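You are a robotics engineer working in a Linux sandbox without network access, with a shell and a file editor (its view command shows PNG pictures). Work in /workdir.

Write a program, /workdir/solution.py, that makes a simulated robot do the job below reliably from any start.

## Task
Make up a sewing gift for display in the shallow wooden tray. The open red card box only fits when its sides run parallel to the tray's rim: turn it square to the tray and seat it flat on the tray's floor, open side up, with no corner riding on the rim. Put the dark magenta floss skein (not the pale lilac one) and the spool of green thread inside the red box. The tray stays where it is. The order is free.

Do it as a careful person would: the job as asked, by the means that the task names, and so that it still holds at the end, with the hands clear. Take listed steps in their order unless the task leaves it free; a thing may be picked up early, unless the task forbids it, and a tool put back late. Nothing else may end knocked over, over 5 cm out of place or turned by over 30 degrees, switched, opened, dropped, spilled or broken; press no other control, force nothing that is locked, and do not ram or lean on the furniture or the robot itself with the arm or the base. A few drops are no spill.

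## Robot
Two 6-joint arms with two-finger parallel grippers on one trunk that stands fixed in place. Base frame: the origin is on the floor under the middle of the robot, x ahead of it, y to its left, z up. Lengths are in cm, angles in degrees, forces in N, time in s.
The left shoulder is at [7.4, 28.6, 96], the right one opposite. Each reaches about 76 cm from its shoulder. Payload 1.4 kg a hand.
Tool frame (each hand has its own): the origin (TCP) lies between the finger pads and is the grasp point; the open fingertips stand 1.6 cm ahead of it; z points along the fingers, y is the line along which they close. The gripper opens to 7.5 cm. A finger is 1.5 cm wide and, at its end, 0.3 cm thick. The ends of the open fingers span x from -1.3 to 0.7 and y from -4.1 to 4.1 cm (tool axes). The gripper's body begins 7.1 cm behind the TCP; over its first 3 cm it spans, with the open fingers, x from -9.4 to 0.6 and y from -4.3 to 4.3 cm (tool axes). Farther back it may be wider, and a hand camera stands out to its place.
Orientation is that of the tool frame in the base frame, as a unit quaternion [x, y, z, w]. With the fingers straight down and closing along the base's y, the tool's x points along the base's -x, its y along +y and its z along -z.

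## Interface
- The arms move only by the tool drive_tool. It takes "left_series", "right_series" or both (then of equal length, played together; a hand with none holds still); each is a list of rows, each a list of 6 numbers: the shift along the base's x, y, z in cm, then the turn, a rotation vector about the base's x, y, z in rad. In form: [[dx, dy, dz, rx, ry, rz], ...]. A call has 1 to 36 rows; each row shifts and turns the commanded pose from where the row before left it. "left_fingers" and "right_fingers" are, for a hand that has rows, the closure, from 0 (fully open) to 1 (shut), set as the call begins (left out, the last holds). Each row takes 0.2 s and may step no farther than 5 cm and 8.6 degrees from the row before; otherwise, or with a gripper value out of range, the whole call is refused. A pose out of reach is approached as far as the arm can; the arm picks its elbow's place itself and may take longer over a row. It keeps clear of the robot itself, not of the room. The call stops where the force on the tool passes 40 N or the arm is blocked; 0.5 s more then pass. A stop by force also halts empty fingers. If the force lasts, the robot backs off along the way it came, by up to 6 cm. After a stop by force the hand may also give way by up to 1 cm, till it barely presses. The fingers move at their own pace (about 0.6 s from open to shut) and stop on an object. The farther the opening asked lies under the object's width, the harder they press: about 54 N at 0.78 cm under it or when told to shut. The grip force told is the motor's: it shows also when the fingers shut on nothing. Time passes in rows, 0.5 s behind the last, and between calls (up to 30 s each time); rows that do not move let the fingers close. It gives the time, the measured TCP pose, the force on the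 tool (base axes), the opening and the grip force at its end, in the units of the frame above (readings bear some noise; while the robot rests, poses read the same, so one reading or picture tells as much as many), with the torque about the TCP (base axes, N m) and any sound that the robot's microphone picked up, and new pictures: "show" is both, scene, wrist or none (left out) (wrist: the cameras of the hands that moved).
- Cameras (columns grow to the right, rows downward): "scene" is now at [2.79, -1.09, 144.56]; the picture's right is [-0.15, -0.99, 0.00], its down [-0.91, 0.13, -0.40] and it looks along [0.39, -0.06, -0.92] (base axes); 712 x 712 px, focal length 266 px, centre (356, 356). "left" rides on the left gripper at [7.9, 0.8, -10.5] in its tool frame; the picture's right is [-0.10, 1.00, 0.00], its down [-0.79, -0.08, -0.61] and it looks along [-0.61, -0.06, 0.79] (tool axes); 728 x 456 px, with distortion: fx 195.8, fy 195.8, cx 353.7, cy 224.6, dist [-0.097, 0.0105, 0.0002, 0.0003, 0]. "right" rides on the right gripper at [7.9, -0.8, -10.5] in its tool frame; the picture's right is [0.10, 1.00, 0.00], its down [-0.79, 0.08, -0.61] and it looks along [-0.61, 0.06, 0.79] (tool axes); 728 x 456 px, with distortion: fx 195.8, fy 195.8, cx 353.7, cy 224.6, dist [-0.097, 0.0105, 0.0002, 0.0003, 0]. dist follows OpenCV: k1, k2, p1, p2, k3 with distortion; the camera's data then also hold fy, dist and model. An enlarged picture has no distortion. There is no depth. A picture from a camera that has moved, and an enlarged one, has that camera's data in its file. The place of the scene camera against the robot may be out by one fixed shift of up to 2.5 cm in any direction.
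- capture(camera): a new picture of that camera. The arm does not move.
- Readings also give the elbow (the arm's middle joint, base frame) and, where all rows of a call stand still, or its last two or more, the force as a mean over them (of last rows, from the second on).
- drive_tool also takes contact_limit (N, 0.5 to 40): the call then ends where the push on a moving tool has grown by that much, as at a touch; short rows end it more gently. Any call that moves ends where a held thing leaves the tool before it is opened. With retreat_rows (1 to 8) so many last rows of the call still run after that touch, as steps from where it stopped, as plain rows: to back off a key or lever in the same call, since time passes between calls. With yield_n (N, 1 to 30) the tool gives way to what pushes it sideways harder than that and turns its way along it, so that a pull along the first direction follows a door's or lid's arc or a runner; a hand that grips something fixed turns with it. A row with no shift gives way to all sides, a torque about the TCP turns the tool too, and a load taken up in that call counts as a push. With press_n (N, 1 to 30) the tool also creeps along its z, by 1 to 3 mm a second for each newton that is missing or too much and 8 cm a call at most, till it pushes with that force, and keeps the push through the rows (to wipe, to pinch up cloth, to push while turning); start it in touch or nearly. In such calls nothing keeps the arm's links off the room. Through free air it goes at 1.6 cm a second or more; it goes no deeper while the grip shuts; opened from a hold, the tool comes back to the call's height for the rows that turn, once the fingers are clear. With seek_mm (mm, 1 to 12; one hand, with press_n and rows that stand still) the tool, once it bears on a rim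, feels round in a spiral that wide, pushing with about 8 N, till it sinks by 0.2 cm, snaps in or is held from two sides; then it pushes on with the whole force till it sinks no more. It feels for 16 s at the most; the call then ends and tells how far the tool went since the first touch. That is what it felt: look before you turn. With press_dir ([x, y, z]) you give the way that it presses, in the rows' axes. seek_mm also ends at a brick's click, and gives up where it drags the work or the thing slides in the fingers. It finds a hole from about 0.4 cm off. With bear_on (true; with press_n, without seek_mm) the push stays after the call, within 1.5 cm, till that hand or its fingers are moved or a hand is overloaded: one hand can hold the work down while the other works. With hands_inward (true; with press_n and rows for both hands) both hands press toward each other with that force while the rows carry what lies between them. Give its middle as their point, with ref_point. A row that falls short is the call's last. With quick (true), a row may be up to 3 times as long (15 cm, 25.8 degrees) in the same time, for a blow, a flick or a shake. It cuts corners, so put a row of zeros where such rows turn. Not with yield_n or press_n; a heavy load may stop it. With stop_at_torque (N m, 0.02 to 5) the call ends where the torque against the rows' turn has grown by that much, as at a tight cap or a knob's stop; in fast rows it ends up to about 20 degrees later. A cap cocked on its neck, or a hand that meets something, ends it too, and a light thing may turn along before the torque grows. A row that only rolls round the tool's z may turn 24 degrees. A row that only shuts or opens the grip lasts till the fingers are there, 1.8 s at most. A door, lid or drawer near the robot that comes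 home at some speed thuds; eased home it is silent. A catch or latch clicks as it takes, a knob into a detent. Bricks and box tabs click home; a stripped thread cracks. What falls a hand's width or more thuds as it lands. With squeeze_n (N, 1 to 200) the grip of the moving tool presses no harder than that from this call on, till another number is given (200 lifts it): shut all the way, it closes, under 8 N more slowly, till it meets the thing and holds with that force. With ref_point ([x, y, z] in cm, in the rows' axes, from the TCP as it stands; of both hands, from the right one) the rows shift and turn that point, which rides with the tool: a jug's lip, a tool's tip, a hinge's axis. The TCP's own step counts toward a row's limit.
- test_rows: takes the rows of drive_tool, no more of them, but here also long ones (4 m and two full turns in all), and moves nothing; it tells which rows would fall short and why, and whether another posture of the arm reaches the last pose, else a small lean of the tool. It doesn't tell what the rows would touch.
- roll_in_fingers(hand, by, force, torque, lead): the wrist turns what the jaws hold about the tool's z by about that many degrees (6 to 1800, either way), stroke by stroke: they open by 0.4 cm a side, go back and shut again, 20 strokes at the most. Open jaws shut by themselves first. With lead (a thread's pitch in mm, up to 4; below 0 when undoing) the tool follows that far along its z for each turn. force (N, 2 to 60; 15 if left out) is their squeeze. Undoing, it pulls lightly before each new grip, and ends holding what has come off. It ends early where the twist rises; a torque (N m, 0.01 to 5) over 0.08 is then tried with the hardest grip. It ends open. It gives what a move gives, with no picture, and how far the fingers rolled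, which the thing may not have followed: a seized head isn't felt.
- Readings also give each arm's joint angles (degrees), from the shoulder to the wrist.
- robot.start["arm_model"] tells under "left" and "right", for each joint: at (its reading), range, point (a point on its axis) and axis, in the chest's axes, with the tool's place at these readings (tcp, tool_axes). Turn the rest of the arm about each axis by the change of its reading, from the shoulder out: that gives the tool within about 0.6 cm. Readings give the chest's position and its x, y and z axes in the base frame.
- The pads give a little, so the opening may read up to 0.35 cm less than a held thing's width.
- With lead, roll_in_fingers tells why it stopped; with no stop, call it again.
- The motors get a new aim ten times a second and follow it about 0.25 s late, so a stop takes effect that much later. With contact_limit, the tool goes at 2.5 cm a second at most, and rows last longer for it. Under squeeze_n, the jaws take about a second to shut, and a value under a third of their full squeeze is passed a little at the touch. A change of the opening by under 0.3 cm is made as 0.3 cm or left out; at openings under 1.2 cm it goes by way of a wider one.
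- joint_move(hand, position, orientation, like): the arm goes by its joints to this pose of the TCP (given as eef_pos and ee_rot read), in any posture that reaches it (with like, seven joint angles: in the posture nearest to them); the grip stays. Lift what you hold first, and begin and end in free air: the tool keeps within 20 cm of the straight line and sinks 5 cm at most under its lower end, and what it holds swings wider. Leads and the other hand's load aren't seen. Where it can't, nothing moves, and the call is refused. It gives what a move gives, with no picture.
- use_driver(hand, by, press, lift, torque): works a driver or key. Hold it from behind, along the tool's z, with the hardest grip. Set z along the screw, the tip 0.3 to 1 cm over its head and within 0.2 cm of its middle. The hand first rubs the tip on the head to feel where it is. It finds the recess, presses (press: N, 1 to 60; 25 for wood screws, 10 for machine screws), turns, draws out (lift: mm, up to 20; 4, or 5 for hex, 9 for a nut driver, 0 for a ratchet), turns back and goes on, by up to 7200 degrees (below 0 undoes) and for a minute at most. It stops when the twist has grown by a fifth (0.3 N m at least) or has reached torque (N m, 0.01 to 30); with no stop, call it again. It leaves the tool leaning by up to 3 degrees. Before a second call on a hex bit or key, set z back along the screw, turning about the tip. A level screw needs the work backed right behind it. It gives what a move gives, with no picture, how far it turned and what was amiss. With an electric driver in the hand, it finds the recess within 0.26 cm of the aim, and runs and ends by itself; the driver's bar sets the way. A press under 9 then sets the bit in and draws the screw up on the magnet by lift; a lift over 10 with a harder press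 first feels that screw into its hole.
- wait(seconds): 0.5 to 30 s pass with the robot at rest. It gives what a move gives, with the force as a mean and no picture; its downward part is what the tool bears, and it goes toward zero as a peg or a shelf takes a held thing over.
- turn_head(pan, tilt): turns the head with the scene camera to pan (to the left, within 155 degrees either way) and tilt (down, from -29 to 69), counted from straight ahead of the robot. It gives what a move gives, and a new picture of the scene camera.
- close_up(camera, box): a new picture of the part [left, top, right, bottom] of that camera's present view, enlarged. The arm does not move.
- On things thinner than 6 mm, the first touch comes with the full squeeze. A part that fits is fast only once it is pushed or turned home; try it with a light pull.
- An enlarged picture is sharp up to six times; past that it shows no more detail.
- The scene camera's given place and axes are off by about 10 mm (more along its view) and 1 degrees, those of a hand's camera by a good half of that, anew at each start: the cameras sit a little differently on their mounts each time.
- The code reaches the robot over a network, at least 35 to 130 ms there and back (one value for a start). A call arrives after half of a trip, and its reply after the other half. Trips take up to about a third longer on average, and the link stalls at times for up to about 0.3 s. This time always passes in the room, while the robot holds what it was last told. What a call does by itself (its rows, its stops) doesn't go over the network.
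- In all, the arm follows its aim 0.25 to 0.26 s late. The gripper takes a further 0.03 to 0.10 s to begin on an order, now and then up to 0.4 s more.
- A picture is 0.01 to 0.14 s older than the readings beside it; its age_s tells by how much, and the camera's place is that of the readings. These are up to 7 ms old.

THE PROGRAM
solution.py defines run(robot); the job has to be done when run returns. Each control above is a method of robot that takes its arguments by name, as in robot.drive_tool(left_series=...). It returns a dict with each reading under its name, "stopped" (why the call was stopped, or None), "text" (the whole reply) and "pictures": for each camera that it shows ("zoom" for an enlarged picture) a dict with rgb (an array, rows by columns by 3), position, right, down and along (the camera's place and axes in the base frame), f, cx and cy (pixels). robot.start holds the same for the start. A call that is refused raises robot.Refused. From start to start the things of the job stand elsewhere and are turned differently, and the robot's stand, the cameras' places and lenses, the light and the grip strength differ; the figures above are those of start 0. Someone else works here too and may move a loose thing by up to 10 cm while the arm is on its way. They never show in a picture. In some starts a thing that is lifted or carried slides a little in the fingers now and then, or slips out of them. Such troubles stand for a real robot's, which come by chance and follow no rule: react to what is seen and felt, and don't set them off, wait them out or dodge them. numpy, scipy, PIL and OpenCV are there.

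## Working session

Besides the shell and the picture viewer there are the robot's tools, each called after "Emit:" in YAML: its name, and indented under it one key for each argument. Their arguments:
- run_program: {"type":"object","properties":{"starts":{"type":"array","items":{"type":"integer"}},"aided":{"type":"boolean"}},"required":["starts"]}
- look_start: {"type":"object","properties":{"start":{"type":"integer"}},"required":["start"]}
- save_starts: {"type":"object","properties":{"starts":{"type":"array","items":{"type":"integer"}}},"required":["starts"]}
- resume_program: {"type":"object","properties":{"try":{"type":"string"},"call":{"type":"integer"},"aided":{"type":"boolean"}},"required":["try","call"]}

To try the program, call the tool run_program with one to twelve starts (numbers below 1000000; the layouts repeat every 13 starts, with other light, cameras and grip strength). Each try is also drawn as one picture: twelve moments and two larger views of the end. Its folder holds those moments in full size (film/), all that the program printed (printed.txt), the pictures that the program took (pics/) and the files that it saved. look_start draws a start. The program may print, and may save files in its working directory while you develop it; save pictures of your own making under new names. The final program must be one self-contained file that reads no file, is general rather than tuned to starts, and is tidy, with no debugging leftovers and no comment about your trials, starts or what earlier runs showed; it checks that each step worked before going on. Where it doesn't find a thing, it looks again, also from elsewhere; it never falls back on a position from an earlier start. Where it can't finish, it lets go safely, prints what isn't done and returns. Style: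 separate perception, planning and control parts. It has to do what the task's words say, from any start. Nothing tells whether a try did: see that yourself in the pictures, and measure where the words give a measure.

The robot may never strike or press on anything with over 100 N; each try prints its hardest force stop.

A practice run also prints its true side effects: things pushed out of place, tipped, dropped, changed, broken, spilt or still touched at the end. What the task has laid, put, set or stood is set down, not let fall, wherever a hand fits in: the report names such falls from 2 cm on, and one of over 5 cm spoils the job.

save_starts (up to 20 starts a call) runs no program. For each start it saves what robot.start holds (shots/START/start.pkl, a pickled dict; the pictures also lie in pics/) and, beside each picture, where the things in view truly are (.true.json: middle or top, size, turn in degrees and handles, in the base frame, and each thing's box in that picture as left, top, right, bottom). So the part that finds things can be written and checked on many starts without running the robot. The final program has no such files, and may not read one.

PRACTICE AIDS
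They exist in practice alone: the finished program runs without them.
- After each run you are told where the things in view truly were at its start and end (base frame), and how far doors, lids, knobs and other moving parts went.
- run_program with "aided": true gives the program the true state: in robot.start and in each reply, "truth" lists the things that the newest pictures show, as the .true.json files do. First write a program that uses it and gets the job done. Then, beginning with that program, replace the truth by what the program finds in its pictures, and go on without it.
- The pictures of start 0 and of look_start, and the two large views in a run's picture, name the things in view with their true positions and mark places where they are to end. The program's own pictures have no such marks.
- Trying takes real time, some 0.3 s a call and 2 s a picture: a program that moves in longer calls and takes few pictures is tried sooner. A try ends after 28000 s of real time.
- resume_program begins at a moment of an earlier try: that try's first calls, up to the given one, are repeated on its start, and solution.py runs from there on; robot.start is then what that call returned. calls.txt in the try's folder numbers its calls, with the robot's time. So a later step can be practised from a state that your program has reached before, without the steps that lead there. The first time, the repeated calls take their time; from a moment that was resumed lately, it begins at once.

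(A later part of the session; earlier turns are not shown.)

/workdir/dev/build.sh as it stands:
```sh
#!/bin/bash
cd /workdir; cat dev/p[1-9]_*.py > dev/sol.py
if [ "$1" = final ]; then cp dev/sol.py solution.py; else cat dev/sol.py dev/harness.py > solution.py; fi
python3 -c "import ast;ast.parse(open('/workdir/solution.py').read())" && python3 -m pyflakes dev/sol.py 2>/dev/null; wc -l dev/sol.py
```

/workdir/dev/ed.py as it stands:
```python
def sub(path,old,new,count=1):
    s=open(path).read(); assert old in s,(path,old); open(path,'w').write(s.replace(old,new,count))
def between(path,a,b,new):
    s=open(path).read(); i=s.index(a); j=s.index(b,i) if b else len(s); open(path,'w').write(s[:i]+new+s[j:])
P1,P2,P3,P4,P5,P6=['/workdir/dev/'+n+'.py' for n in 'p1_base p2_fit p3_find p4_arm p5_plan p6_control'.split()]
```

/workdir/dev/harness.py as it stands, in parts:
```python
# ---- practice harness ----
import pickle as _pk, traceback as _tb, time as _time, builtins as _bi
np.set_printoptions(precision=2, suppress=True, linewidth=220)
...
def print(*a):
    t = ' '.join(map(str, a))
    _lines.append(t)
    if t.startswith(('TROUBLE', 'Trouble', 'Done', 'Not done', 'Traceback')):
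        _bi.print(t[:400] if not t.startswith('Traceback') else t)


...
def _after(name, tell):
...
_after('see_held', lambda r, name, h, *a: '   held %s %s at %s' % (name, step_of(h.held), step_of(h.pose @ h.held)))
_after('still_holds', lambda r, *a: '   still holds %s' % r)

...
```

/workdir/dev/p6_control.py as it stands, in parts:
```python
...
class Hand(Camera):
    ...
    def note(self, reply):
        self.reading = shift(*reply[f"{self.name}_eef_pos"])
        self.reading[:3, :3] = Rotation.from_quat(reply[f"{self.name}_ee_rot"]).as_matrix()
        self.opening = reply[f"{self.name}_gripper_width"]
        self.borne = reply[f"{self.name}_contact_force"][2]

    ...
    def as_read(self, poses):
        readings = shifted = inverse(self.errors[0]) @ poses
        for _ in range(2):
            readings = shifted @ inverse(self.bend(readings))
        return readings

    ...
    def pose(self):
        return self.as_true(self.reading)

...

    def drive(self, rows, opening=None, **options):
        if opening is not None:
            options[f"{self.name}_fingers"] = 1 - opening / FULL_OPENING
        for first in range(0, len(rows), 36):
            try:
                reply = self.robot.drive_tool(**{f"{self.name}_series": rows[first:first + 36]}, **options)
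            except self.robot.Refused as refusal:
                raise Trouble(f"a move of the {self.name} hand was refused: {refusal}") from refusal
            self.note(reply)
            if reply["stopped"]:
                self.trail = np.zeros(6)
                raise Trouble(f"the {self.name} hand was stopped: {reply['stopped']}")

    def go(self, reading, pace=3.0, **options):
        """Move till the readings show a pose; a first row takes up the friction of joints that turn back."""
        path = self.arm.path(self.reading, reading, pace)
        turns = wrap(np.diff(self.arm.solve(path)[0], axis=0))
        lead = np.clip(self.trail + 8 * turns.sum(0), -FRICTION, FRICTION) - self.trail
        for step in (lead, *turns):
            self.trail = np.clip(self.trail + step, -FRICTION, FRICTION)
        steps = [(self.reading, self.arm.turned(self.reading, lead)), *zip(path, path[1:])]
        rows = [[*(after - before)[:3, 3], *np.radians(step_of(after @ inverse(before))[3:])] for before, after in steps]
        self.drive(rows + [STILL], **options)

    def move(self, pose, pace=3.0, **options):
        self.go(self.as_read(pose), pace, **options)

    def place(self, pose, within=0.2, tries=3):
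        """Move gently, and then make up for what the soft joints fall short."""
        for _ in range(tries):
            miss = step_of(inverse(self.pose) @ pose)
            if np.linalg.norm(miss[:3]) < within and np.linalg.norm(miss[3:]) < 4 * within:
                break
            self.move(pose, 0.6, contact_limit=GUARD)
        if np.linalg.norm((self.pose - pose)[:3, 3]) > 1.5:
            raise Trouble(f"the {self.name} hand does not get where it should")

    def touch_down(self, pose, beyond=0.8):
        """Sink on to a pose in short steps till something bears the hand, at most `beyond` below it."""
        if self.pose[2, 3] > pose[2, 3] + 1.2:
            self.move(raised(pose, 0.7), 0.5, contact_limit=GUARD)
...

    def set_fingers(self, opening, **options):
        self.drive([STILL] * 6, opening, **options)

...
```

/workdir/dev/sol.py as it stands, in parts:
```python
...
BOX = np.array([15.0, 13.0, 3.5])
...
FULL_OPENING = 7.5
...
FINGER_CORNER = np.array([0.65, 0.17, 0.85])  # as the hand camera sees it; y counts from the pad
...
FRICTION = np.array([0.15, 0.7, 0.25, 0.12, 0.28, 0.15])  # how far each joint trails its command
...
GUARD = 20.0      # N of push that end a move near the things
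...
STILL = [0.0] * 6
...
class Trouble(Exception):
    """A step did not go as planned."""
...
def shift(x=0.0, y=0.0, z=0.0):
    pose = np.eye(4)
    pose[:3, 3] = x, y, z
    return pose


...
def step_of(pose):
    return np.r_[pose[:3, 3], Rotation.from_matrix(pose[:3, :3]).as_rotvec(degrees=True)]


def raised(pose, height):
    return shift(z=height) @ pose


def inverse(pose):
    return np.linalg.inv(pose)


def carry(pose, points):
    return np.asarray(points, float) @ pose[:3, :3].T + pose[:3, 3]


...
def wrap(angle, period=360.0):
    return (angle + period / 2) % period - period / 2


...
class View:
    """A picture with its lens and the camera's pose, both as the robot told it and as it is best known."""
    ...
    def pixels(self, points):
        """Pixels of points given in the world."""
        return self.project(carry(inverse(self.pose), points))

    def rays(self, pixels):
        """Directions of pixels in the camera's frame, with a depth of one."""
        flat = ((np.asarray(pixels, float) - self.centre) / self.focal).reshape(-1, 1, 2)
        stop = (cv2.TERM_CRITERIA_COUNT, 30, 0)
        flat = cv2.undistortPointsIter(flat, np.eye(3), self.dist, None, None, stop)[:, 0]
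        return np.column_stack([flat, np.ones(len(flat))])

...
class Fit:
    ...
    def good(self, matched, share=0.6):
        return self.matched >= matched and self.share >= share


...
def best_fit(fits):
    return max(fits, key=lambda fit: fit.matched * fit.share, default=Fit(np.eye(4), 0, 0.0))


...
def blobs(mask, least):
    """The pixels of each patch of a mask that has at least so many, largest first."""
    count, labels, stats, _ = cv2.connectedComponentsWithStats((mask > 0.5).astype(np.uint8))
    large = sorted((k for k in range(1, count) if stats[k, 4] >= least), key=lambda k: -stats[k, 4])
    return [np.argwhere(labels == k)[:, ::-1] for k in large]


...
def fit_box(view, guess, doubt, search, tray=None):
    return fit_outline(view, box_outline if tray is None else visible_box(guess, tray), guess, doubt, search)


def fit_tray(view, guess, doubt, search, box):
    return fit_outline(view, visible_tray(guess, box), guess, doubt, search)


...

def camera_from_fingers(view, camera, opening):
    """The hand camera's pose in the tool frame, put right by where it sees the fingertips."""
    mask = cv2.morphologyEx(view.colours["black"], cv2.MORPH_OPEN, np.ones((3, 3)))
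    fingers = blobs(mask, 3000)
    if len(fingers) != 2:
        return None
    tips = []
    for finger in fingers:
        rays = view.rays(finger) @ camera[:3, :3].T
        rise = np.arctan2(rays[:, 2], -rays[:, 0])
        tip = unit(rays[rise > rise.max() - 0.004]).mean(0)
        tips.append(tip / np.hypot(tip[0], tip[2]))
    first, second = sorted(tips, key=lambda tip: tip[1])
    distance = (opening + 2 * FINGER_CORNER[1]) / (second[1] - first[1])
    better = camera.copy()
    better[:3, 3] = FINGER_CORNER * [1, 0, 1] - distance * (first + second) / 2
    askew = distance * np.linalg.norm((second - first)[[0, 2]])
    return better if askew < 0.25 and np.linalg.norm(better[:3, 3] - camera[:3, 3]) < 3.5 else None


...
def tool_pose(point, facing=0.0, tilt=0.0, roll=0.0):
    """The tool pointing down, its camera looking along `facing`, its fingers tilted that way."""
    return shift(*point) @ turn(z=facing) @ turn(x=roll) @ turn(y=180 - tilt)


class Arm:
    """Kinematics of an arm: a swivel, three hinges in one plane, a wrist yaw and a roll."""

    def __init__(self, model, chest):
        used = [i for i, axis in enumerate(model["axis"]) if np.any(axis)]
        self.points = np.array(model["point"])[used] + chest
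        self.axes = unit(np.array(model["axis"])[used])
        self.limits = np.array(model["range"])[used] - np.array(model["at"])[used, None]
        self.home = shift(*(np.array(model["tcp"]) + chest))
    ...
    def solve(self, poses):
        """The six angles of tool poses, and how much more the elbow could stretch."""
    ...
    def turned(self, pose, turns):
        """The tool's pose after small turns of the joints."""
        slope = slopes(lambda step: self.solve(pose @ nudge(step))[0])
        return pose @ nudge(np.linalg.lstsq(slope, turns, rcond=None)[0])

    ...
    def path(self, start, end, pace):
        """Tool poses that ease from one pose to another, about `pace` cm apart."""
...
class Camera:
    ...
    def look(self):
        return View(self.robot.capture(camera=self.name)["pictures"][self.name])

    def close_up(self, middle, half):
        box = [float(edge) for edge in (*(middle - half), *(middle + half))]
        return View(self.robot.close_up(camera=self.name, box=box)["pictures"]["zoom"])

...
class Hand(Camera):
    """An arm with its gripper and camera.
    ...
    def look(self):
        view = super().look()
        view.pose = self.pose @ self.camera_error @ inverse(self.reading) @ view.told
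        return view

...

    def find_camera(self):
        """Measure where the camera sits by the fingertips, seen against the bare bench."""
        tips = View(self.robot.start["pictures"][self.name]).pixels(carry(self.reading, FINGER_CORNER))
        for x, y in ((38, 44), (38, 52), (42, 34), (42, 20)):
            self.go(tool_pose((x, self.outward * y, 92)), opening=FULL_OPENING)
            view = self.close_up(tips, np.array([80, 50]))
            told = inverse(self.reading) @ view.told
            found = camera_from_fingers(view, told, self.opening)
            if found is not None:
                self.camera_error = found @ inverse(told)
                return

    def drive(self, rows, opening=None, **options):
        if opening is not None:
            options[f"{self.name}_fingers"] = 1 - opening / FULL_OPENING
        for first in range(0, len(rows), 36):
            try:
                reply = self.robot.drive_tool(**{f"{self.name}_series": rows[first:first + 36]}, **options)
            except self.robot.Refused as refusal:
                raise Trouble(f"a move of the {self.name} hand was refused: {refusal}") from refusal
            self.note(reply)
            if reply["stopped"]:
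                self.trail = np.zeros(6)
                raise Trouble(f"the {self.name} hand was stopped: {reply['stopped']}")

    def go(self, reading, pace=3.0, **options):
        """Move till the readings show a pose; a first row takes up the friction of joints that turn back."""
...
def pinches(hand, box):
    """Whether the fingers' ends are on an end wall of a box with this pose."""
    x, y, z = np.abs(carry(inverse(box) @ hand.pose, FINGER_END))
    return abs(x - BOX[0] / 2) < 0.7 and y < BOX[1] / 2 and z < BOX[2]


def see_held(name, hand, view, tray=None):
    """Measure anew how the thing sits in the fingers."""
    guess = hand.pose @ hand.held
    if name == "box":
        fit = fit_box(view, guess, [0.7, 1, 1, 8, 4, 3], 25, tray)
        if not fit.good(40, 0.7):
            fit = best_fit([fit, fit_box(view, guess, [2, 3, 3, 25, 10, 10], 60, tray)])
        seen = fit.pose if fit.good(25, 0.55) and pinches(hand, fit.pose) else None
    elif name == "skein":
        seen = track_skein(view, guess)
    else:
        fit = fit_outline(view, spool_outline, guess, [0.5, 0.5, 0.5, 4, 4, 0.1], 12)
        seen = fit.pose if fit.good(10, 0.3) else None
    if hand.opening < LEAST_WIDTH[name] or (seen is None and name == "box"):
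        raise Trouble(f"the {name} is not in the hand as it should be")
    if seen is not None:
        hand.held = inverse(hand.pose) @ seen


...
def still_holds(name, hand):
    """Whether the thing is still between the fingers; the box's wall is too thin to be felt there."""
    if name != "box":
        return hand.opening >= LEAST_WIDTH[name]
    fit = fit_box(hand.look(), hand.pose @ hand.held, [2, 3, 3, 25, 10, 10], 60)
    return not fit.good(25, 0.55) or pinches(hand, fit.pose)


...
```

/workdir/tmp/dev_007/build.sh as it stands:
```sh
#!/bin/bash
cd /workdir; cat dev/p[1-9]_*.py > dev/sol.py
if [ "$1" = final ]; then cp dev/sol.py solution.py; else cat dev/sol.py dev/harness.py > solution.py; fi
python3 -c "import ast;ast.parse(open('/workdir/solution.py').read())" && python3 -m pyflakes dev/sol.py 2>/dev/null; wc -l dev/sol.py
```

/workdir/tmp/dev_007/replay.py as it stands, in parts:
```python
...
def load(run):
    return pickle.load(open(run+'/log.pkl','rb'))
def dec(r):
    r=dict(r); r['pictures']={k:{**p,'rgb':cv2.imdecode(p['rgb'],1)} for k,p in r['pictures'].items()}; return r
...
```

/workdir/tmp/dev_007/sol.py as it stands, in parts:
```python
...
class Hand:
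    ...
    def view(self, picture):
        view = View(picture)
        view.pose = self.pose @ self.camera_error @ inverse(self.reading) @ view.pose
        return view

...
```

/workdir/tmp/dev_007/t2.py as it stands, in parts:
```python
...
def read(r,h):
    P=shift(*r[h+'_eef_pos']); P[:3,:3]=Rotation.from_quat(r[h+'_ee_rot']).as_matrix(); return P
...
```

```bash
cd /workdir; cp dev/sol.py tmp/sol_old.py; PYTHONPATH=dev python3 - <<'E'
from ed import *
between(P3,'def camera_from_fingers','    tips = []','''def camera_from_fingers(views, camera, opening):
    """The hand camera's pose in the tool frame, put right by where it sees the fingertips, or None.

    The views have different backgrounds, so the fingers are what is dark in all of them.
    """
    light = np.max([view.smooth for view in views], axis=(0, 3)).astype(np.uint8)
    mask = cv2.threshold(light, 0, 1, cv2.THRESH_BINARY_INV | cv2.THRESH_OTSU)[1]
    fingers = blobs(cv2.morphologyEx(mask, cv2.MORPH_OPEN, np.ones((3, 3))), 3000)
    if len(fingers) != 2:
        return None
''')
sub(P3,'rays = view.rays(finger) @ camera[:3, :3].T','rays = views[0].rays(finger) @ camera[:3, :3].T')
sub(P3,'''def fit_tray(view, guess, doubt, search, box):''','''def track_box(view, guess, tray=None):
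    """The fit of the held box. With few edges in sight, it has slid only if that fits clearly better."""
    near = fit_box(view, guess, [0.7, 1, 1, 8, 4, 3], 25, tray)
    if near.good(80, 0.8):
        return near
    best = fit_box(view, guess, [0.03, 0.03, 0.03, 0.2, 0.2, 0.2], 3, tray)
    for fit in (near, fit_box(view, guess, [2, 3, 3, 25, 10, 10], 60, tray)):
        if fit.matched > 1.15 * best.matched + 2:
            best = fit
    return best


def fit_tray(view, guess, doubt, search, box):''')
between(P6,'    def find_camera(self):','    def drive(','''    def find_camera(self):
        """Measure where the camera sits by the fingertips, seen against several parts of the bench."""
        tips = View(self.robot.start["pictures"][self.name]).pixels(carry(self.reading, FINGER_CORNER))
        views = []
        for x, y in ((42, 30), (38, 42), (38, 52), (34, 38), (42, 20)):
            self.go(tool_pose((x, self.outward * y, 92)), opening=FULL_OPENING)
            views.append(self.close_up(tips, np.array([100, 55])))
            told = inverse(self.reading) @ views[-1].told
            found = camera_from_fingers(views, told, self.opening) if len(views) >= 3 else None
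            if found is not None:
                self.camera_error = found @ inverse(told)
                return

''')
sub(P6,'''        fit = fit_box(view, guess, [0.7, 1, 1, 8, 4, 3], 25, tray)
        if not fit.good(40, 0.7):
            fit = best_fit([fit, fit_box(view, guess, [2, 3, 3, 25, 10, 10], 60, tray)])
''','''        fit = track_box(view, guess, tray)
''')
sub(P6,'''    fit = fit_box(hand.look(), hand.pose @ hand.held, [2, 3, 3, 25, 10, 10], 60)
''','''    fit = track_box(hand.look(), hand.pose @ hand.held)
''')
sub(P6,'return abs(x - BOX[0] / 2) < 0.7 and y < BOX[1] / 2 and z < BOX[2]','return abs(x - BOX[0] / 2) < 1.5 and y < BOX[1] / 2 + 0.5 and z < BOX[2] + 0.5')
E
dev/build.sh; cat > dev/t25.py <<'E'
import sys,glob; sys.path.insert(0,'/workdir/dev'); sys.path.insert(0,'/workdir/tmp')
from replay import *
import sol as S, sol_old as O
diff=[]
for run in sorted(sum([glob.glob('runs/%s_*'%a) for a in sys.argv[1:]],[])):
    L=load(run); V={'left':[],'right':[]}; res={}
    for n,(name,a,r) in enumerate(L):
        if name=='capture': break
        if name!='close_up': continue
        side=a['camera']; v=S.View(dec(r)['pictures']['zoom']); V[side].append(v)
        pr=L[n-1][2]; T=S.shift(*pr[side+'_eef_pos']); T[:3,:3]=S.Rotation.from_quat(pr[side+'_ee_rot']).as_matrix()
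        told=S.inverse(T)@v.told
        res[side]=(O.camera_from_fingers(v,told,pr[side+'_gripper_width']),S.camera_from_fingers(V[side],told,pr[side+'_gripper_width']),told)
    for side,(o,f,t) in res.items():
        if o is not None and f is not None and np.linalg.norm(o-f)<0.25: diff.append((f-o)[:3,3])
        else: print(run[5:],side,len(V[side]),'old',None if o is None else (o-t)[:3,3],'new',None if f is None else (f-t)[:3,3])
print(len(diff),np.mean(diff,0),np.std(diff,0))
E
python3 dev/t25.py 008 009
```

```text
1569 dev/sol.py
008_start1 right 1 old [ 0.36  0.03 -0.68] new None
008_start10 right 1 old [-0.03  0.21 -0.39] new None
008_start11 right 1 old [ 0.95  0.83 -1.47] new None
008_start12 right 1 old [0.04 0.73 0.32] new None
008_start4 left 1 old [ 0.42 -0.43 -1.16] new None
008_start4 right 1 old [-0.3  -0.39  0.03] new None
008_start5 right 1 old [ 0.2   0.47 -0.74] new None
008_start6 right 1 old [ 0.43  0.26 -1.04] new None
008_start8 right 1 old [ 0.34 -0.42 -1.53] new None
008_start9 left 1 old [-0.4  -0.91 -0.15] new None
008_start9 right 1 old [-0.78 -0.66 -0.01] new None
009_start20 right 1 old [-0.32  0.07 -0.59] new None
009_start21 right 1 old [ 0.09 -0.14 -0.54] new None
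009_start22 right 1 old [-0.35 -0.33 -0.1 ] new None
009_start23 right 1 old [-0.25  0.27 -0.13] new [-1.84 -0.47  2.28]
009_start24 right 1 old [ 0.85 -0.3  -1.83] new None
009_start25 right 1 old [-0.24  0.09 -0.65] new None
009_start26 right 1 old [ 1.06  0.32 -1.47] new None
009_start27 left 1 old [ 0.01 -0.05 -1.08] new [-0.35  0.08 -0.63]
009_start28 right 4 old None new [-0.32  1.05  0.22]
009_start29 right 1 old [ 0.39 -0.31 -1.41] new None
009_start30 left 1 old [-1.85  0.34  2.02] new [-1.66  0.25  1.71]
009_start30 right 1 old [ 0.39  0.05 -1.57] new None
21 [-0.02  0.01 -0.01] [0.04 0.01 0.03]
```

```bash
cd /workdir; PYTHONPATH=dev python3 - <<'E'
from ed import *
between(P6,'    def drive(self, rows','    def set_fingers','''    def drive(self, rows, opening=None, **options):
        if opening is not None:
            options[f"{self.name}_fingers"] = 1 - opening / FULL_OPENING
        for first in range(0, len(rows), 36):
            try:
                reply = self.robot.drive_tool(**{f"{self.name}_series": rows[first:first + 36]}, **options)
            except self.robot.Refused as refusal:
                raise Trouble(f"a move of the {self.name} hand was refused: {refusal}") from refusal
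            self.note(reply)
            if reply["stopped"]:
                self.trail = np.zeros(6)
                raise Trouble(f"the {self.name} hand was stopped: {reply['stopped']}")

    def go(self, reading, pace=3.0, **options):
        """Move till the readings show a pose, and tell how far each joint fell short.

        A first row takes up the friction of the joints that turn back.
        """
        path = self.arm.path(self.reading, reading, pace)
        angles = self.arm.solve(path)[0]
        turns = wrap(np.diff(angles, axis=0))
        lead = np.clip(self.trail + 8 * turns.sum(0), -FRICTION, FRICTION) - self.trail
        for step in (lead, *turns):
            self.trail = np.clip(self.trail + step, -FRICTION, FRICTION)
        rows = [row(self.reading, self.arm.turned(self.reading, lead)), *map(row, path, path[1:]), STILL]
        self.drive(rows, **options)
        return wrap(angles[-1] - self.arm.solve(self.reading)[0])

    def move(self, pose, pace=3.0, **options):
        return self.go(self.as_read(pose), pace, **options)

    def relax(self, short):
        """Take back what the joints fell short, so that a blocked hand stops pushing and does not spring."""
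        self.drive([row(self.reading, self.arm.turned(self.reading, -short / 4))] * 4 + [STILL])

    def place(self, pose, within=0.2):
        """Move gently, and then make up for what the soft joints fall short."""
        short = np.zeros(6)
        for _ in range(3):
            miss = step_of(inverse(self.pose) @ pose)
            if np.linalg.norm(miss[:3]) < within and np.linalg.norm(miss[3:]) < 4 * within:
                return
            short += self.move(pose, 0.6, contact_limit=GUARD)
        missed = np.linalg.norm((self.pose - pose)[:3, 3])
        if missed > 0.4 and np.linalg.norm((self.arm.turned(self.reading, short) - self.reading)[:3, 3]) > 1:
            self.relax(short)
        if missed > 1.5:
            raise Trouble(f"the {self.name} hand does not get where it should")

    def touch_down(self, pose, beyond=0.8):
        """Sink on to a pose in short steps till something bears the hand, at most `beyond` below it."""
        short, stalls = np.zeros(6), 0
        if self.pose[2, 3] > pose[2, 3] + 1.2:
            short += self.move(raised(pose, 0.7), 0.5, contact_limit=GUARD)
        while self.pose[2, 3] > pose[2, 3] - beyond + 0.2:
            before = self.pose[2, 3]
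            short += self.move(raised(pose, before - 0.5 - pose[2, 3]), 0.25, contact_limit=GUARD)
            stalls = stalls + 1 if self.pose[2, 3] > before - 0.2 else 0
            if stalls and (self.borne > 3.0 or stalls > 3):
                return self.relax(short)

''')
sub(P4,'''class Arm:''','''def row(before, after):
    """The row that takes the tool from one pose to another."""
    return [*(after - before)[:3, 3], *np.radians(step_of(after @ inverse(before))[3:])]


class Arm:''')
E
dev/build.sh; grep -n "place(" dev/p6_control.py
```

```text
1586 dev/sol.py
143:    def place(self, pose, within=0.2):
272:            hand.place(raised(pose @ plan.grip, height))
277:        hand.place(pose @ plan.grip)
289:    hand.place(raised(start, height - start[2, 3]) @ inverse(hand.held), 0.4)
364:            hand.place(target(*slant), 0.12)
370:        hand.place(raised(hand.pose, 2.5), 0.4)
380:        hand.place(raised(plan.goal, height) @ inverse(hand.held))
```

```bash
cd /workdir; PYTHONPATH=dev python3 - <<'E'
from ed import *
sub(P6,'''        if missed > 0.4 and np.linalg.norm((self.arm.turned(self.reading, short) - self.reading)[:3, 3]) > 1:
            self.relax(short)
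''','''        wound_up = np.linalg.norm((self.arm.turned(self.reading, short) - self.reading)[:3, 3])
        if missed > 0.25 and wound_up > 0.8:
            self.relax(short)
''')
h=open('dev/harness.py').read()
h=h.replace("_after('still_holds'","""_relax = Hand.relax
Hand.relax = lambda s, short: (print('   relax', short, sys._getframe(1).f_code.co_name), _relax(s, short))[1]
_after('still_holds'""").replace('import pickle as _pk,','import sys, pickle as _pk,')
open('dev/harness.py','w').write(h)
E
sed -i 's/TROUBLE/Trouble/' dev/audit.py; dev/build.sh
```

```text
1587 dev/sol.py
```

Emit:
run_program:
  starts: [28,29,30,31,32,33,34,35,36,37,38,39]
  aided: true

```text
start 28: the program ran to its end; ended at 253 s after 153 calls; force stops 0; side effects: none; picture: runs/010_start28/film.png
truly, at the start (base frame, cm): red gift box middle [42.1, -22.3, 77.7], turned 30.0 degrees; floss tray top [53.5, 4.0, 76.3], turned -90.0 degrees; magenta floss skein middle [44.7, 36.0, 76.7], turned 45.0 degrees; red gift box top [42.1, -22.3, 76.1], turned 30.0 degrees; thread spool middle [40.2, 5.3, 78.1], turned 19.0 degrees; floss tray middle [53.5, 4.0, 77.1], turned -90.0 degrees; order card middle [39.5, -77.5, 76.0], turned -93.0 degrees
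truly, at the end (base frame, cm): red gift box middle [53.9, 4.4, 78.1], turned 90.0 degrees; magenta floss skein middle [54.1, 4.5, 77.2], turned -3.0 degrees; red gift box top [53.9, 4.4, 76.5], turned 90.0 degrees; thread spool middle [49.9, 4.5, 78.7], turned 5.0 degrees; order card middle [39.5, -77.5, 76.0], turned -93.0 degrees
truly, parts that move: seed bead organiser lid turns from 0 (shut) to 180 (open) degrees: 180 at the start, 180 to 180 on the way, 180 at the end; lint roller drum turns from 0 (shut) to 360 (open) degrees: -0 at the start, -0 to -0 on the way, -0 at the end; cut bead organiser lid turns from 0 (shut) to 180 (open) degrees: 180 at the start, 180 to 180 on the way, 180 at the end; spray bottle trigger turns from 0 (shut) to 20 (open) degrees: -0 at the start, -0 to -0 on the way, -0 at the end; small hoop thumbscrew turns from 0 (shut) to 1440 (open) degrees: 0 at the start, 0 to 0 on the way, 0 at the end; light box power button slides from 0 (shut) to 2 (open) mm: -0 at the start, -0 to -0 on the way, -0 at the end
Trouble with the skein: the skein does not show where it was. Looking again.
Done: the box is seated in the tray, with the skein and the spool in it.

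start 29: the program ran to its end; ended at 255 s after 148 calls; force stops 0; side effects: none; picture: runs/010_start29/film.png
truly, at the start (base frame, cm): red gift box middle [48.7, -31.4, 77.7], turned 99.0 degrees; floss tray top [58.5, -1.0, 76.3], turned -90.0 degrees; magenta floss skein middle [57.9, 26.4, 76.7], turned -160.0 degrees; red gift box top [48.7, -31.4, 76.1], turned 99.0 degrees; thread spool middle [50.7, -16.5, 78.1], turned 141.0 degrees; floss tray middle [58.5, -1.0, 77.1], turned -90.0 degrees; order card middle [44.5, -82.5, 76.0], turned -93.0 degrees
truly, at the end (base frame, cm): red gift box middle [58.3, -1.5, 78.1], turned 89.0 degrees; floss tray top [58.4, -1.0, 76.3], turned -90.0 degrees; magenta floss skein middle [58.6, -1.8, 77.2], turned 168.0 degrees; red gift box top [58.3, -1.5, 76.5], turned 89.0 degrees; thread spool middle [55.4, -5.1, 78.7], turned 139.0 degrees
truly, parts that move: cut bead organiser lid turns from 0 (shut) to 180 (open) degrees: 180 at the start, 180 to 180 on the way, 180 at the end; seed bead organiser lid turns from 0 (shut) to 180 (open) degrees: 180 at the start, 180 to 180 on the way, 180 at the end; light box power button slides from 0 (shut) to 2 (open) mm: -0 at the start, -0 to -0 on the way, -0 at the end; lint roller drum turns from 0 (shut) to 360 (open) degrees: -0 at the start, -0 to -0 on the way, -0 at the end
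Done: the box is seated in the tray, with the skein and the spool in it.

start 30: the program ran to its end; ended at 283 s after 169 calls; force stops 0; side effects: none; picture: runs/010_start30/film.png
truly, at the start (base frame, cm): red gift box middle [47.6, -22.4, 77.7], turned 40.0 degrees; floss tray top [55.8, 3.6, 76.3], turned 1.0 degrees; magenta floss skein middle [47.7, 29.4, 76.7], turned -112.0 degrees; red gift box top [47.6, -22.4, 76.1], turned 40.0 degrees; thread spool middle [40.7, 6.0, 78.1], turned -21.0 degrees; floss tray middle [55.8, 3.6, 77.1], turned 1.0 degrees; order card middle [44.5, -72.5, 76.0], turned -93.0 degrees
truly, at the end (base frame, cm): red gift box middle [56.6, 2.6, 78.1], turned 2.0 degrees; floss tray top [55.8, 3.0, 76.3], turned 2.0 degrees; magenta floss skein middle [57.0, 2.6, 77.2], turned -174.0 degrees; red gift box top [56.6, 2.6, 76.5], turned 2.0 degrees; thread spool middle [52.1, 2.9, 78.7], turned -18.0 degrees; order card middle [44.5, -72.5, 76.0], turned -93.0 degrees
truly, parts that move: seed bead organiser lid turns from 0 (shut) to 180 (open) degrees: 180 at the start, 180 to 180 on the way, 180 at the end; cut bead organiser lid turns from 0 (shut) to 180 (open) degrees: 180 at the start, 180 to 180 on the way, 180 at the end; spray bottle trigger turns from 0 (shut) to 20 (open) degrees: -0 at the start, -0 to -0 on the way, -0 at the end
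Trouble with the box: the box does not show where it was. Looking again.
Done: the box is seated in the tray, with the skein and the spool in it.

start 31: the program ran to its end; ended at 274 s after 163 calls; force stops 0; side effects: none; picture: runs/010_start31/film.png
truly, at the start (base frame, cm): red gift box middle [47.0, -30.6, 77.7], turned 23.0 degrees; floss tray top [52.8, 4.2, 76.3], turned -92.0 degrees; magenta floss skein middle [54.0, 36.7, 76.7], turned 58.0 degrees; red gift box top [47.0, -30.6, 76.1], turned 23.0 degrees; thread spool middle [36.3, -17.2, 78.1], turned 79.0 degrees; floss tray middle [52.8, 4.2, 77.1], turned -92.0 degrees; order card middle [39.5, -77.5, 76.0], turned -93.0 degrees
truly, at the end (base frame, cm): red gift box middle [52.9, 4.6, 78.1], turned 87.0 degrees; floss tray top [52.8, 4.2, 76.3], turned -92.0 degrees; magenta floss skein middle [52.9, 4.2, 77.2], turned -9.0 degrees; red gift box top [52.9, 4.6, 76.5], turned 87.0 degrees; thread spool middle [50.3, 1.0, 78.7], turned 76.0 degrees; order card middle [39.5, -77.5, 76.0], turned -93.0 degrees
truly, parts that move: seed bead organiser lid turns from 0 (shut) to 180 (open) degrees: 180 at the start, 180 to 180 on the way, 180 at the end; lint roller drum turns from 0 (shut) to 360 (open) degrees: -0 at the start, -0 to -0 on the way, -0 at the end; cut bead organiser lid turns from 0 (shut) to 180 (open) degrees: 180 at the start, 180 to 180 on the way, 180 at the end; spray bottle trigger turns from 0 (shut) to 20 (open) degrees: -0 at the start, -0 to -0 on the way, -0 at the end; light box power button slides from 0 (shut) to 2 (open) mm: -0 at the start, -0 to -0 on the way, -0 at the end
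Trouble with the box: the box does not show where it was. Looking again.
Done: the box is seated in the tray, with the skein and the spool in it.

start 32: the program ran to its end; ended at 261 s after 150 calls; force stops 0; side effects: none; picture: runs/010_start32/film.png
truly, at the start (base frame, cm): red gift box middle [50.6, -24.5, 77.7], turned -74.0 degrees; floss tray top [43.4, 10.5, 76.3], turned -35.0 degrees; magenta floss skein middle [55.5, 37.2, 76.7], turned -4.0 degrees; red gift box top [50.6, -24.5, 76.1], turned -74.0 degrees; thread spool middle [43.3, -5.5, 78.1], turned 4.0 degrees; floss tray middle [43.4, 10.5, 77.1], turned -35.0 degrees; order card middle [39.5, -77.5, 76.0], turned -93.0 degrees; brown gift box lid middle [52.5, -78.0, 79.0], turned -90.0 degrees
truly, at the end (base frame, cm): red gift box middle [44.0, 9.9, 78.1], turned -36.0 degrees; floss tray top [43.4, 10.5, 76.3], turned -35.0 degrees; magenta floss skein middle [44.7, 9.9, 77.2], turned -30.0 degrees; red gift box top [44.0, 9.9, 76.5], turned -36.0 degrees; thread spool middle [39.7, 10.4, 78.7], turned -1.0 degrees; order card middle [39.5, -77.5, 76.0], turned -93.0 degrees; floss tray middle [43.4, 10.5, 77.1], turned -35.0 degrees
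truly, parts that move: seed bead organiser lid turns from 0 (shut) to 180 (open) degrees: 180 at the start, 180 to 180 on the way, 180 at the end; lint roller drum turns from 0 (shut) to 360 (open) degrees: -0 at the start, -0 to -0 on the way, -0 at the end; cut bead organiser lid turns from 0 (shut) to 180 (open) degrees: 180 at the start, 180 to 180 on the way, 180 at the end; spray bottle trigger turns from 0 (shut) to 20 (open) degrees: -0 at the start, -0 to -0 on the way, -0 at the end; small hoop thumbscrew turns from 0 (shut) to 1440 (open) degrees: 0 at the start, 0 to 0 on the way, 0 at the end; light box power button slides from 0 (shut) to 2 (open) mm: -0 at the start, -0 to -0 on the way, -0 at the end
Done: the box is seated in the tray, with the skein and the spool in it.

start 33: the program ran to its end; ended at 228 s after 137 calls; force stops 0; side effects: none; picture: runs/010_start33/film.png
truly, at the start (base frame, cm): red gift box middle [44.9, -33.3, 77.7], turned -31.0 degrees; floss tray top [53.5, -1.0, 76.3], turned -90.0 degrees; magenta floss skein middle [49.7, 28.7, 76.7], turned 170.0 degrees; red gift box top [44.9, -33.3, 76.1], turned -31.0 degrees; thread spool middle [37.4, -7.2, 78.1], turned -128.0 degrees; floss tray middle [53.5, -1.0, 77.1], turned -90.0 degrees; order card middle [39.5, -82.5, 76.0], turned -93.0 degrees
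truly, at the end (base frame, cm): red gift box middle [53.5, -0.9, 78.1], turned -90.0 degrees; floss tray top [53.5, -1.0, 76.3], turned -90.0 degrees; magenta floss skein middle [53.8, -0.6, 77.2], turned 175.0 degrees; red gift box top [53.5, -0.9, 76.5], turned -90.0 degrees; thread spool middle [50.9, -4.5, 78.7], turned -128.0 degrees
truly, parts that move: seed bead organiser lid turns from 0 (shut) to 180 (open) degrees: 180 at the start, 180 to 180 on the way, 180 at the end; lint roller drum turns from 0 (shut) to 360 (open) degrees: -0 at the start, -0 to -0 on the way, -0 at the end; cut bead organiser lid turns from 0 (shut) to 180 (open) degrees: 180 at the start, 180 to 180 on the way, 180 at the end; spray bottle trigger turns from 0 (shut) to 20 (open) degrees: -0 at the start, -0 to -0 on the way, -0 at the end; light box power button slides from 0 (shut) to 2 (open) mm: -0 at the start, -0 to -0 on the way, -0 at the end; small hoop thumbscrew turns from 0 (shut) to 1440 (open) degrees: 0 at the start, 0 to 0 on the way, 0 at the end
Done: the box is seated in the tray, with the skein and the spool in it.

start 34: the program ran to its end; ended at 239 s after 148 calls; force stops 0; side effects: none; picture: runs/010_start34/film.png
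truly, at the start (base frame, cm): red gift box middle [45.9, -26.8, 77.7], turned -34.0 degrees; floss tray top [53.5, -1.0, 76.3], turned -90.0 degrees; magenta floss skein middle [49.4, 31.6, 76.7], turned -32.0 degrees; red gift box top [45.9, -26.8, 76.1], turned -34.0 degrees; thread spool middle [42.0, 3.2, 78.1], turned -137.0 degrees; floss tray middle [53.5, -1.0, 77.1], turned -90.0 degrees; order card middle [39.5, -82.5, 76.0], turned -93.0 degrees
truly, at the end (base frame, cm): red gift box middle [53.3, -1.7, 78.1], turned -90.0 degrees; floss tray top [53.5, -1.0, 76.3], turned -90.0 degrees; magenta floss skein middle [53.5, -2.1, 77.2], turned -6.0 degrees; red gift box top [53.3, -1.7, 76.5], turned -90.0 degrees; thread spool middle [50.0, -5.1, 78.7], turned -137.0 degrees
truly, parts that move: seed bead organiser lid turns from 0 (shut) to 180 (open) degrees: 180 at the start, 180 to 180 on the way, 180 at the end; lint roller drum turns from 0 (shut) to 360 (open) degrees: -0 at the start, -0 to -0 on the way, -0 at the end; cut bead organiser lid turns from 0 (shut) to 180 (open) degrees: 180 at the start, 180 to 180 on the way, 180 at the end; spray bottle trigger turns from 0 (shut) to 20 (open) degrees: -0 at the start, -0 to -0 on the way, -0 at the end; small hoop thumbscrew turns from 0 (shut) to 1440 (open) degrees: 0 at the start, 0 to 0 on the way, 0 at the end; light box power button slides from 0 (shut) to 2 (open) mm: -0 at the start, -0 to -0 on the way, -0 at the end
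Done: the box is seated in the tray, with the skein and the spool in it.

start 35: the program ran to its end; ended at 374 s after 201 calls; force stops 0; side effects: none; picture: runs/010_start35/film.png
truly, at the start (base frame, cm): red gift box middle [53.5, -33.2, 77.7], turned -159.0 degrees; floss tray top [51.5, 3.3, 76.3], turned -150.0 degrees; magenta floss skein middle [65.7, 29.7, 76.7], turned 69.0 degrees; red gift box top [53.5, -33.2, 76.1], turned -159.0 degrees; thread spool middle [54.7, -14.0, 78.1], turned 36.0 degrees; floss tray middle [51.5, 3.3, 77.1], turned -150.0 degrees
truly, at the end (base frame, cm): red gift box middle [52.9, 3.8, 78.1], turned -150.0 degrees; floss tray top [51.5, 3.3, 76.3], turned -150.0 degrees; magenta floss skein middle [53.5, 3.9, 77.2], turned 36.0 degrees; red gift box top [52.9, 3.8, 76.5], turned -150.0 degrees; thread spool middle [48.4, 1.0, 78.7], turned 36.0 degrees
truly, parts that move: cut bead organiser lid turns from 0 (shut) to 180 (open) degrees: 180 at the start, 180 to 180 on the way, 180 at the end; seed bead organiser lid turns from 0 (shut) to 180 (open) degrees: 180 at the start, 180 to 180 on the way, 180 at the end; light box power button slides from 0 (shut) to 2 (open) mm: -0 at the start, -0 to -0 on the way, -0 at the end; small hoop thumbscrew turns from 0 (shut) to 1440 (open) degrees: 0 at the start, 0 to 0 on the way, 0 at the end; lint roller drum turns from 0 (shut) to 360 (open) degrees: -0 at the start, -0 to -0 on the way, -0 at the end
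Trouble with the box: the box does not show where it was. Looking again.
Trouble with the box: the tray does not show under the box. Looking again.
Done: the box is seated in the tray, with the skein and the spool in it.

start 36: the program ran to its end; ended at 233 s after 141 calls; force stops 0; side effects: none; picture: runs/010_start36/film.png
truly, at the start (base frame, cm): red gift box middle [49.3, -22.2, 77.7], turned -113.0 degrees; floss tray top [53.5, 4.0, 76.3], turned -90.0 degrees; magenta floss skein middle [46.3, 27.4, 76.7], turned -136.0 degrees; red gift box top [49.3, -22.2, 76.1], turned -113.0 degrees; thread spool middle [36.9, -17.5, 78.1], turned -124.0 degrees; floss tray middle [53.5, 4.0, 77.1], turned -90.0 degrees; order card middle [39.5, -77.5, 76.0], turned -93.0 degrees; brown gift box lid middle [52.5, -78.0, 79.0], turned -90.0 degrees
truly, at the end (base frame, cm): red gift box middle [53.7, 4.2, 78.1], turned -90.0 degrees; floss tray top [53.5, 4.0, 76.3], turned -90.0 degrees; magenta floss skein middle [54.1, 4.3, 77.2], turned 175.0 degrees; red gift box top [53.7, 4.2, 76.5], turned -90.0 degrees; thread spool middle [51.5, 1.5, 78.7], turned -124.0 degrees; order card middle [39.5, -77.5, 76.0], turned -93.0 degrees
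truly, parts that move: seed bead organiser lid turns from 0 (shut) to 180 (open) degrees: 180 at the start, 180 to 180 on the way, 180 at the end; lint roller drum turns from 0 (shut) to 360 (open) degrees: -0 at the start, -0 to -0 on the way, -0 at the end; cut bead organiser lid turns from 0 (shut) to 180 (open) degrees: 180 at the start, 180 to 180 on the way, 180 at the end; spray bottle trigger turns from 0 (shut) to 20 (open) degrees: -0 at the start, -0 to -0 on the way, -0 at the end; light box power button slides from 0 (shut) to 2 (open) mm: -0 at the start, -0 to -0 on the way, -0 at the end
Done: the box is seated in the tray, with the skein and the spool in it.

start 37: the program ran to its end; ended at 220 s after 135 calls; force stops 0; side effects: none; picture: runs/010_start37/film.png
truly, at the start (base frame, cm): red gift box middle [51.4, -33.3, 77.7], turned -82.0 degrees; floss tray top [53.5, 4.0, 76.3], turned -90.0 degrees; magenta floss skein middle [46.1, 27.9, 76.7], turned -173.0 degrees; red gift box top [51.4, -33.3, 76.1], turned -82.0 degrees; thread spool middle [41.5, 9.2, 78.1], turned -92.0 degrees; floss tray middle [53.5, 4.0, 77.1], turned -90.0 degrees; order card middle [39.5, -77.5, 76.0], turned -93.0 degrees; brown gift box lid middle [52.5, -78.0, 79.0], turned -90.0 degrees
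truly, at the end (base frame, cm): red gift box middle [53.7, 4.3, 78.1], turned -90.0 degrees; magenta floss skein middle [53.4, 3.7, 77.3], turned 165.0 degrees; red gift box top [53.7, 4.3, 76.5], turned -90.0 degrees; thread spool middle [49.3, 4.1, 78.7], turned -93.0 degrees; order card middle [39.5, -77.5, 76.0], turned -93.0 degrees
truly, parts that move: seed bead organiser lid turns from 0 (shut) to 180 (open) degrees: 180 at the start, 180 to 180 on the way, 180 at the end; lint roller drum turns from 0 (shut) to 360 (open) degrees: -0 at the start, -0 to -0 on the way, -0 at the end; cut bead organiser lid turns from 0 (shut) to 180 (open) degrees: 180 at the start, 180 to 180 on the way, 180 at the end; spray bottle trigger turns from 0 (shut) to 20 (open) degrees: -0 at the start, -0 to -0 on the way, -0 at the end; light box power button slides from 0 (shut) to 2 (open) mm: -0 at the start, -0 to -0 on the way, -0 at the end; small hoop thumbscrew turns from 0 (shut) to 1440 (open) degrees: 0 at the start, 0 to 0 on the way, 0 at the end
Done: the box is seated in the tray, with the skein and the spool in it.

start 38: the program ran to its end; ended at 275 s after 164 calls; force stops 0; side effects: none; picture: runs/010_start38/film.png
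truly, at the start (base frame, cm): red gift box middle [52.4, -26.6, 77.7], turned -106.0 degrees; floss tray top [53.1, -0.9, 76.3], turned 86.0 degrees; magenta floss skein middle [50.2, 28.3, 76.7], turned 130.0 degrees; red gift box top [52.4, -26.6, 76.1], turned -106.0 degrees; thread spool middle [40.5, -16.1, 78.1], turned 149.0 degrees; floss tray middle [53.1, -0.9, 77.1], turned 86.0 degrees; order card middle [39.5, -77.5, 76.0], turned -93.0 degrees
truly, at the end (base frame, cm): red gift box middle [53.5, -0.9, 78.1], turned -94.0 degrees; floss tray top [53.1, -0.9, 76.3], turned 86.0 degrees; magenta floss skein middle [53.6, -0.7, 77.2], turned 172.0 degrees; red gift box top [53.5, -0.9, 76.5], turned -94.0 degrees; thread spool middle [50.7, -3.8, 78.7], turned 146.0 degrees; order card middle [39.5, -77.5, 76.0], turned -93.0 degrees
truly, parts that move: seed bead organiser lid turns from 0 (shut) to 180 (open) degrees: 180 at the start, 180 to 180 on the way, 180 at the end; lint roller drum turns from 0 (shut) to 360 (open) degrees: -0 at the start, -0 to -0 on the way, -0 at the end; cut bead organiser lid turns from 0 (shut) to 180 (open) degrees: 180 at the start, 180 to 180 on the way, 180 at the end; spray bottle trigger turns from 0 (shut) to 20 (open) degrees: -0 at the start, -0 to -0 on the way, -0 at the end; light box power button slides from 0 (shut) to 2 (open) mm: -0 at the start, -0 to -0 on the way, -0 at the end
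Trouble with the box: the box is no longer where it was. Looking again.
Done: the box is seated in the tray, with the skein and the spool in it.

start 39: the program ran to its end; ended at 242 s after 149 calls; force stops 0; side effects: none; picture: runs/010_start39/film.png
truly, at the start (base frame, cm): red gift box middle [45.9, -28.7, 77.7], turned -78.0 degrees; floss tray top [53.5, -1.0, 76.3], turned -90.0 degrees; magenta floss skein middle [48.7, 22.9, 76.7], turned 6.0 degrees; red gift box top [45.9, -28.7, 76.1], turned -78.0 degrees; thread spool middle [42.7, -16.0, 78.1], turned 58.0 degrees; floss tray middle [53.5, -1.0, 77.1], turned -90.0 degrees; order card middle [39.5, -82.5, 76.0], turned -93.0 degrees
truly, at the end (base frame, cm): red gift box middle [53.0, -1.5, 78.1], turned -90.0 degrees; floss tray top [53.4, -1.0, 76.3], turned -90.0 degrees; magenta floss skein middle [53.8, -1.6, 77.2], turned -4.0 degrees; red gift box top [53.0, -1.5, 76.5], turned -90.0 degrees; thread spool middle [50.6, -5.0, 78.7], turned 51.0 degrees
truly, parts that move: seed bead organiser lid turns from 0 (shut) to 180 (open) degrees: 180 at the start, 180 to 180 on the way, 180 at the end; lint roller drum turns from 0 (shut) to 360 (open) degrees: -0 at the start, -0 to -0 on the way, -0 at the end; cut bead organiser lid turns from 0 (shut) to 180 (open) degrees: 180 at the start, 180 to 180 on the way, 180 at the end; spray bottle trigger turns from 0 (shut) to 20 (open) degrees: -0 at the start, -0 to -0 on the way, -0 at the end; light box power button slides from 0 (shut) to 2 (open) mm: -0 at the start, -0 to -0 on the way, -0 at the end; small hoop thumbscrew turns from 0 (shut) to 1440 (open) degrees: 0 at the start, 0 to 0 on the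 way, 0 at the end
Trouble with the spool: the spool does not show where it was. Looking again.
Done: the box is seated in the tray, with the skein and the spool in it.
```

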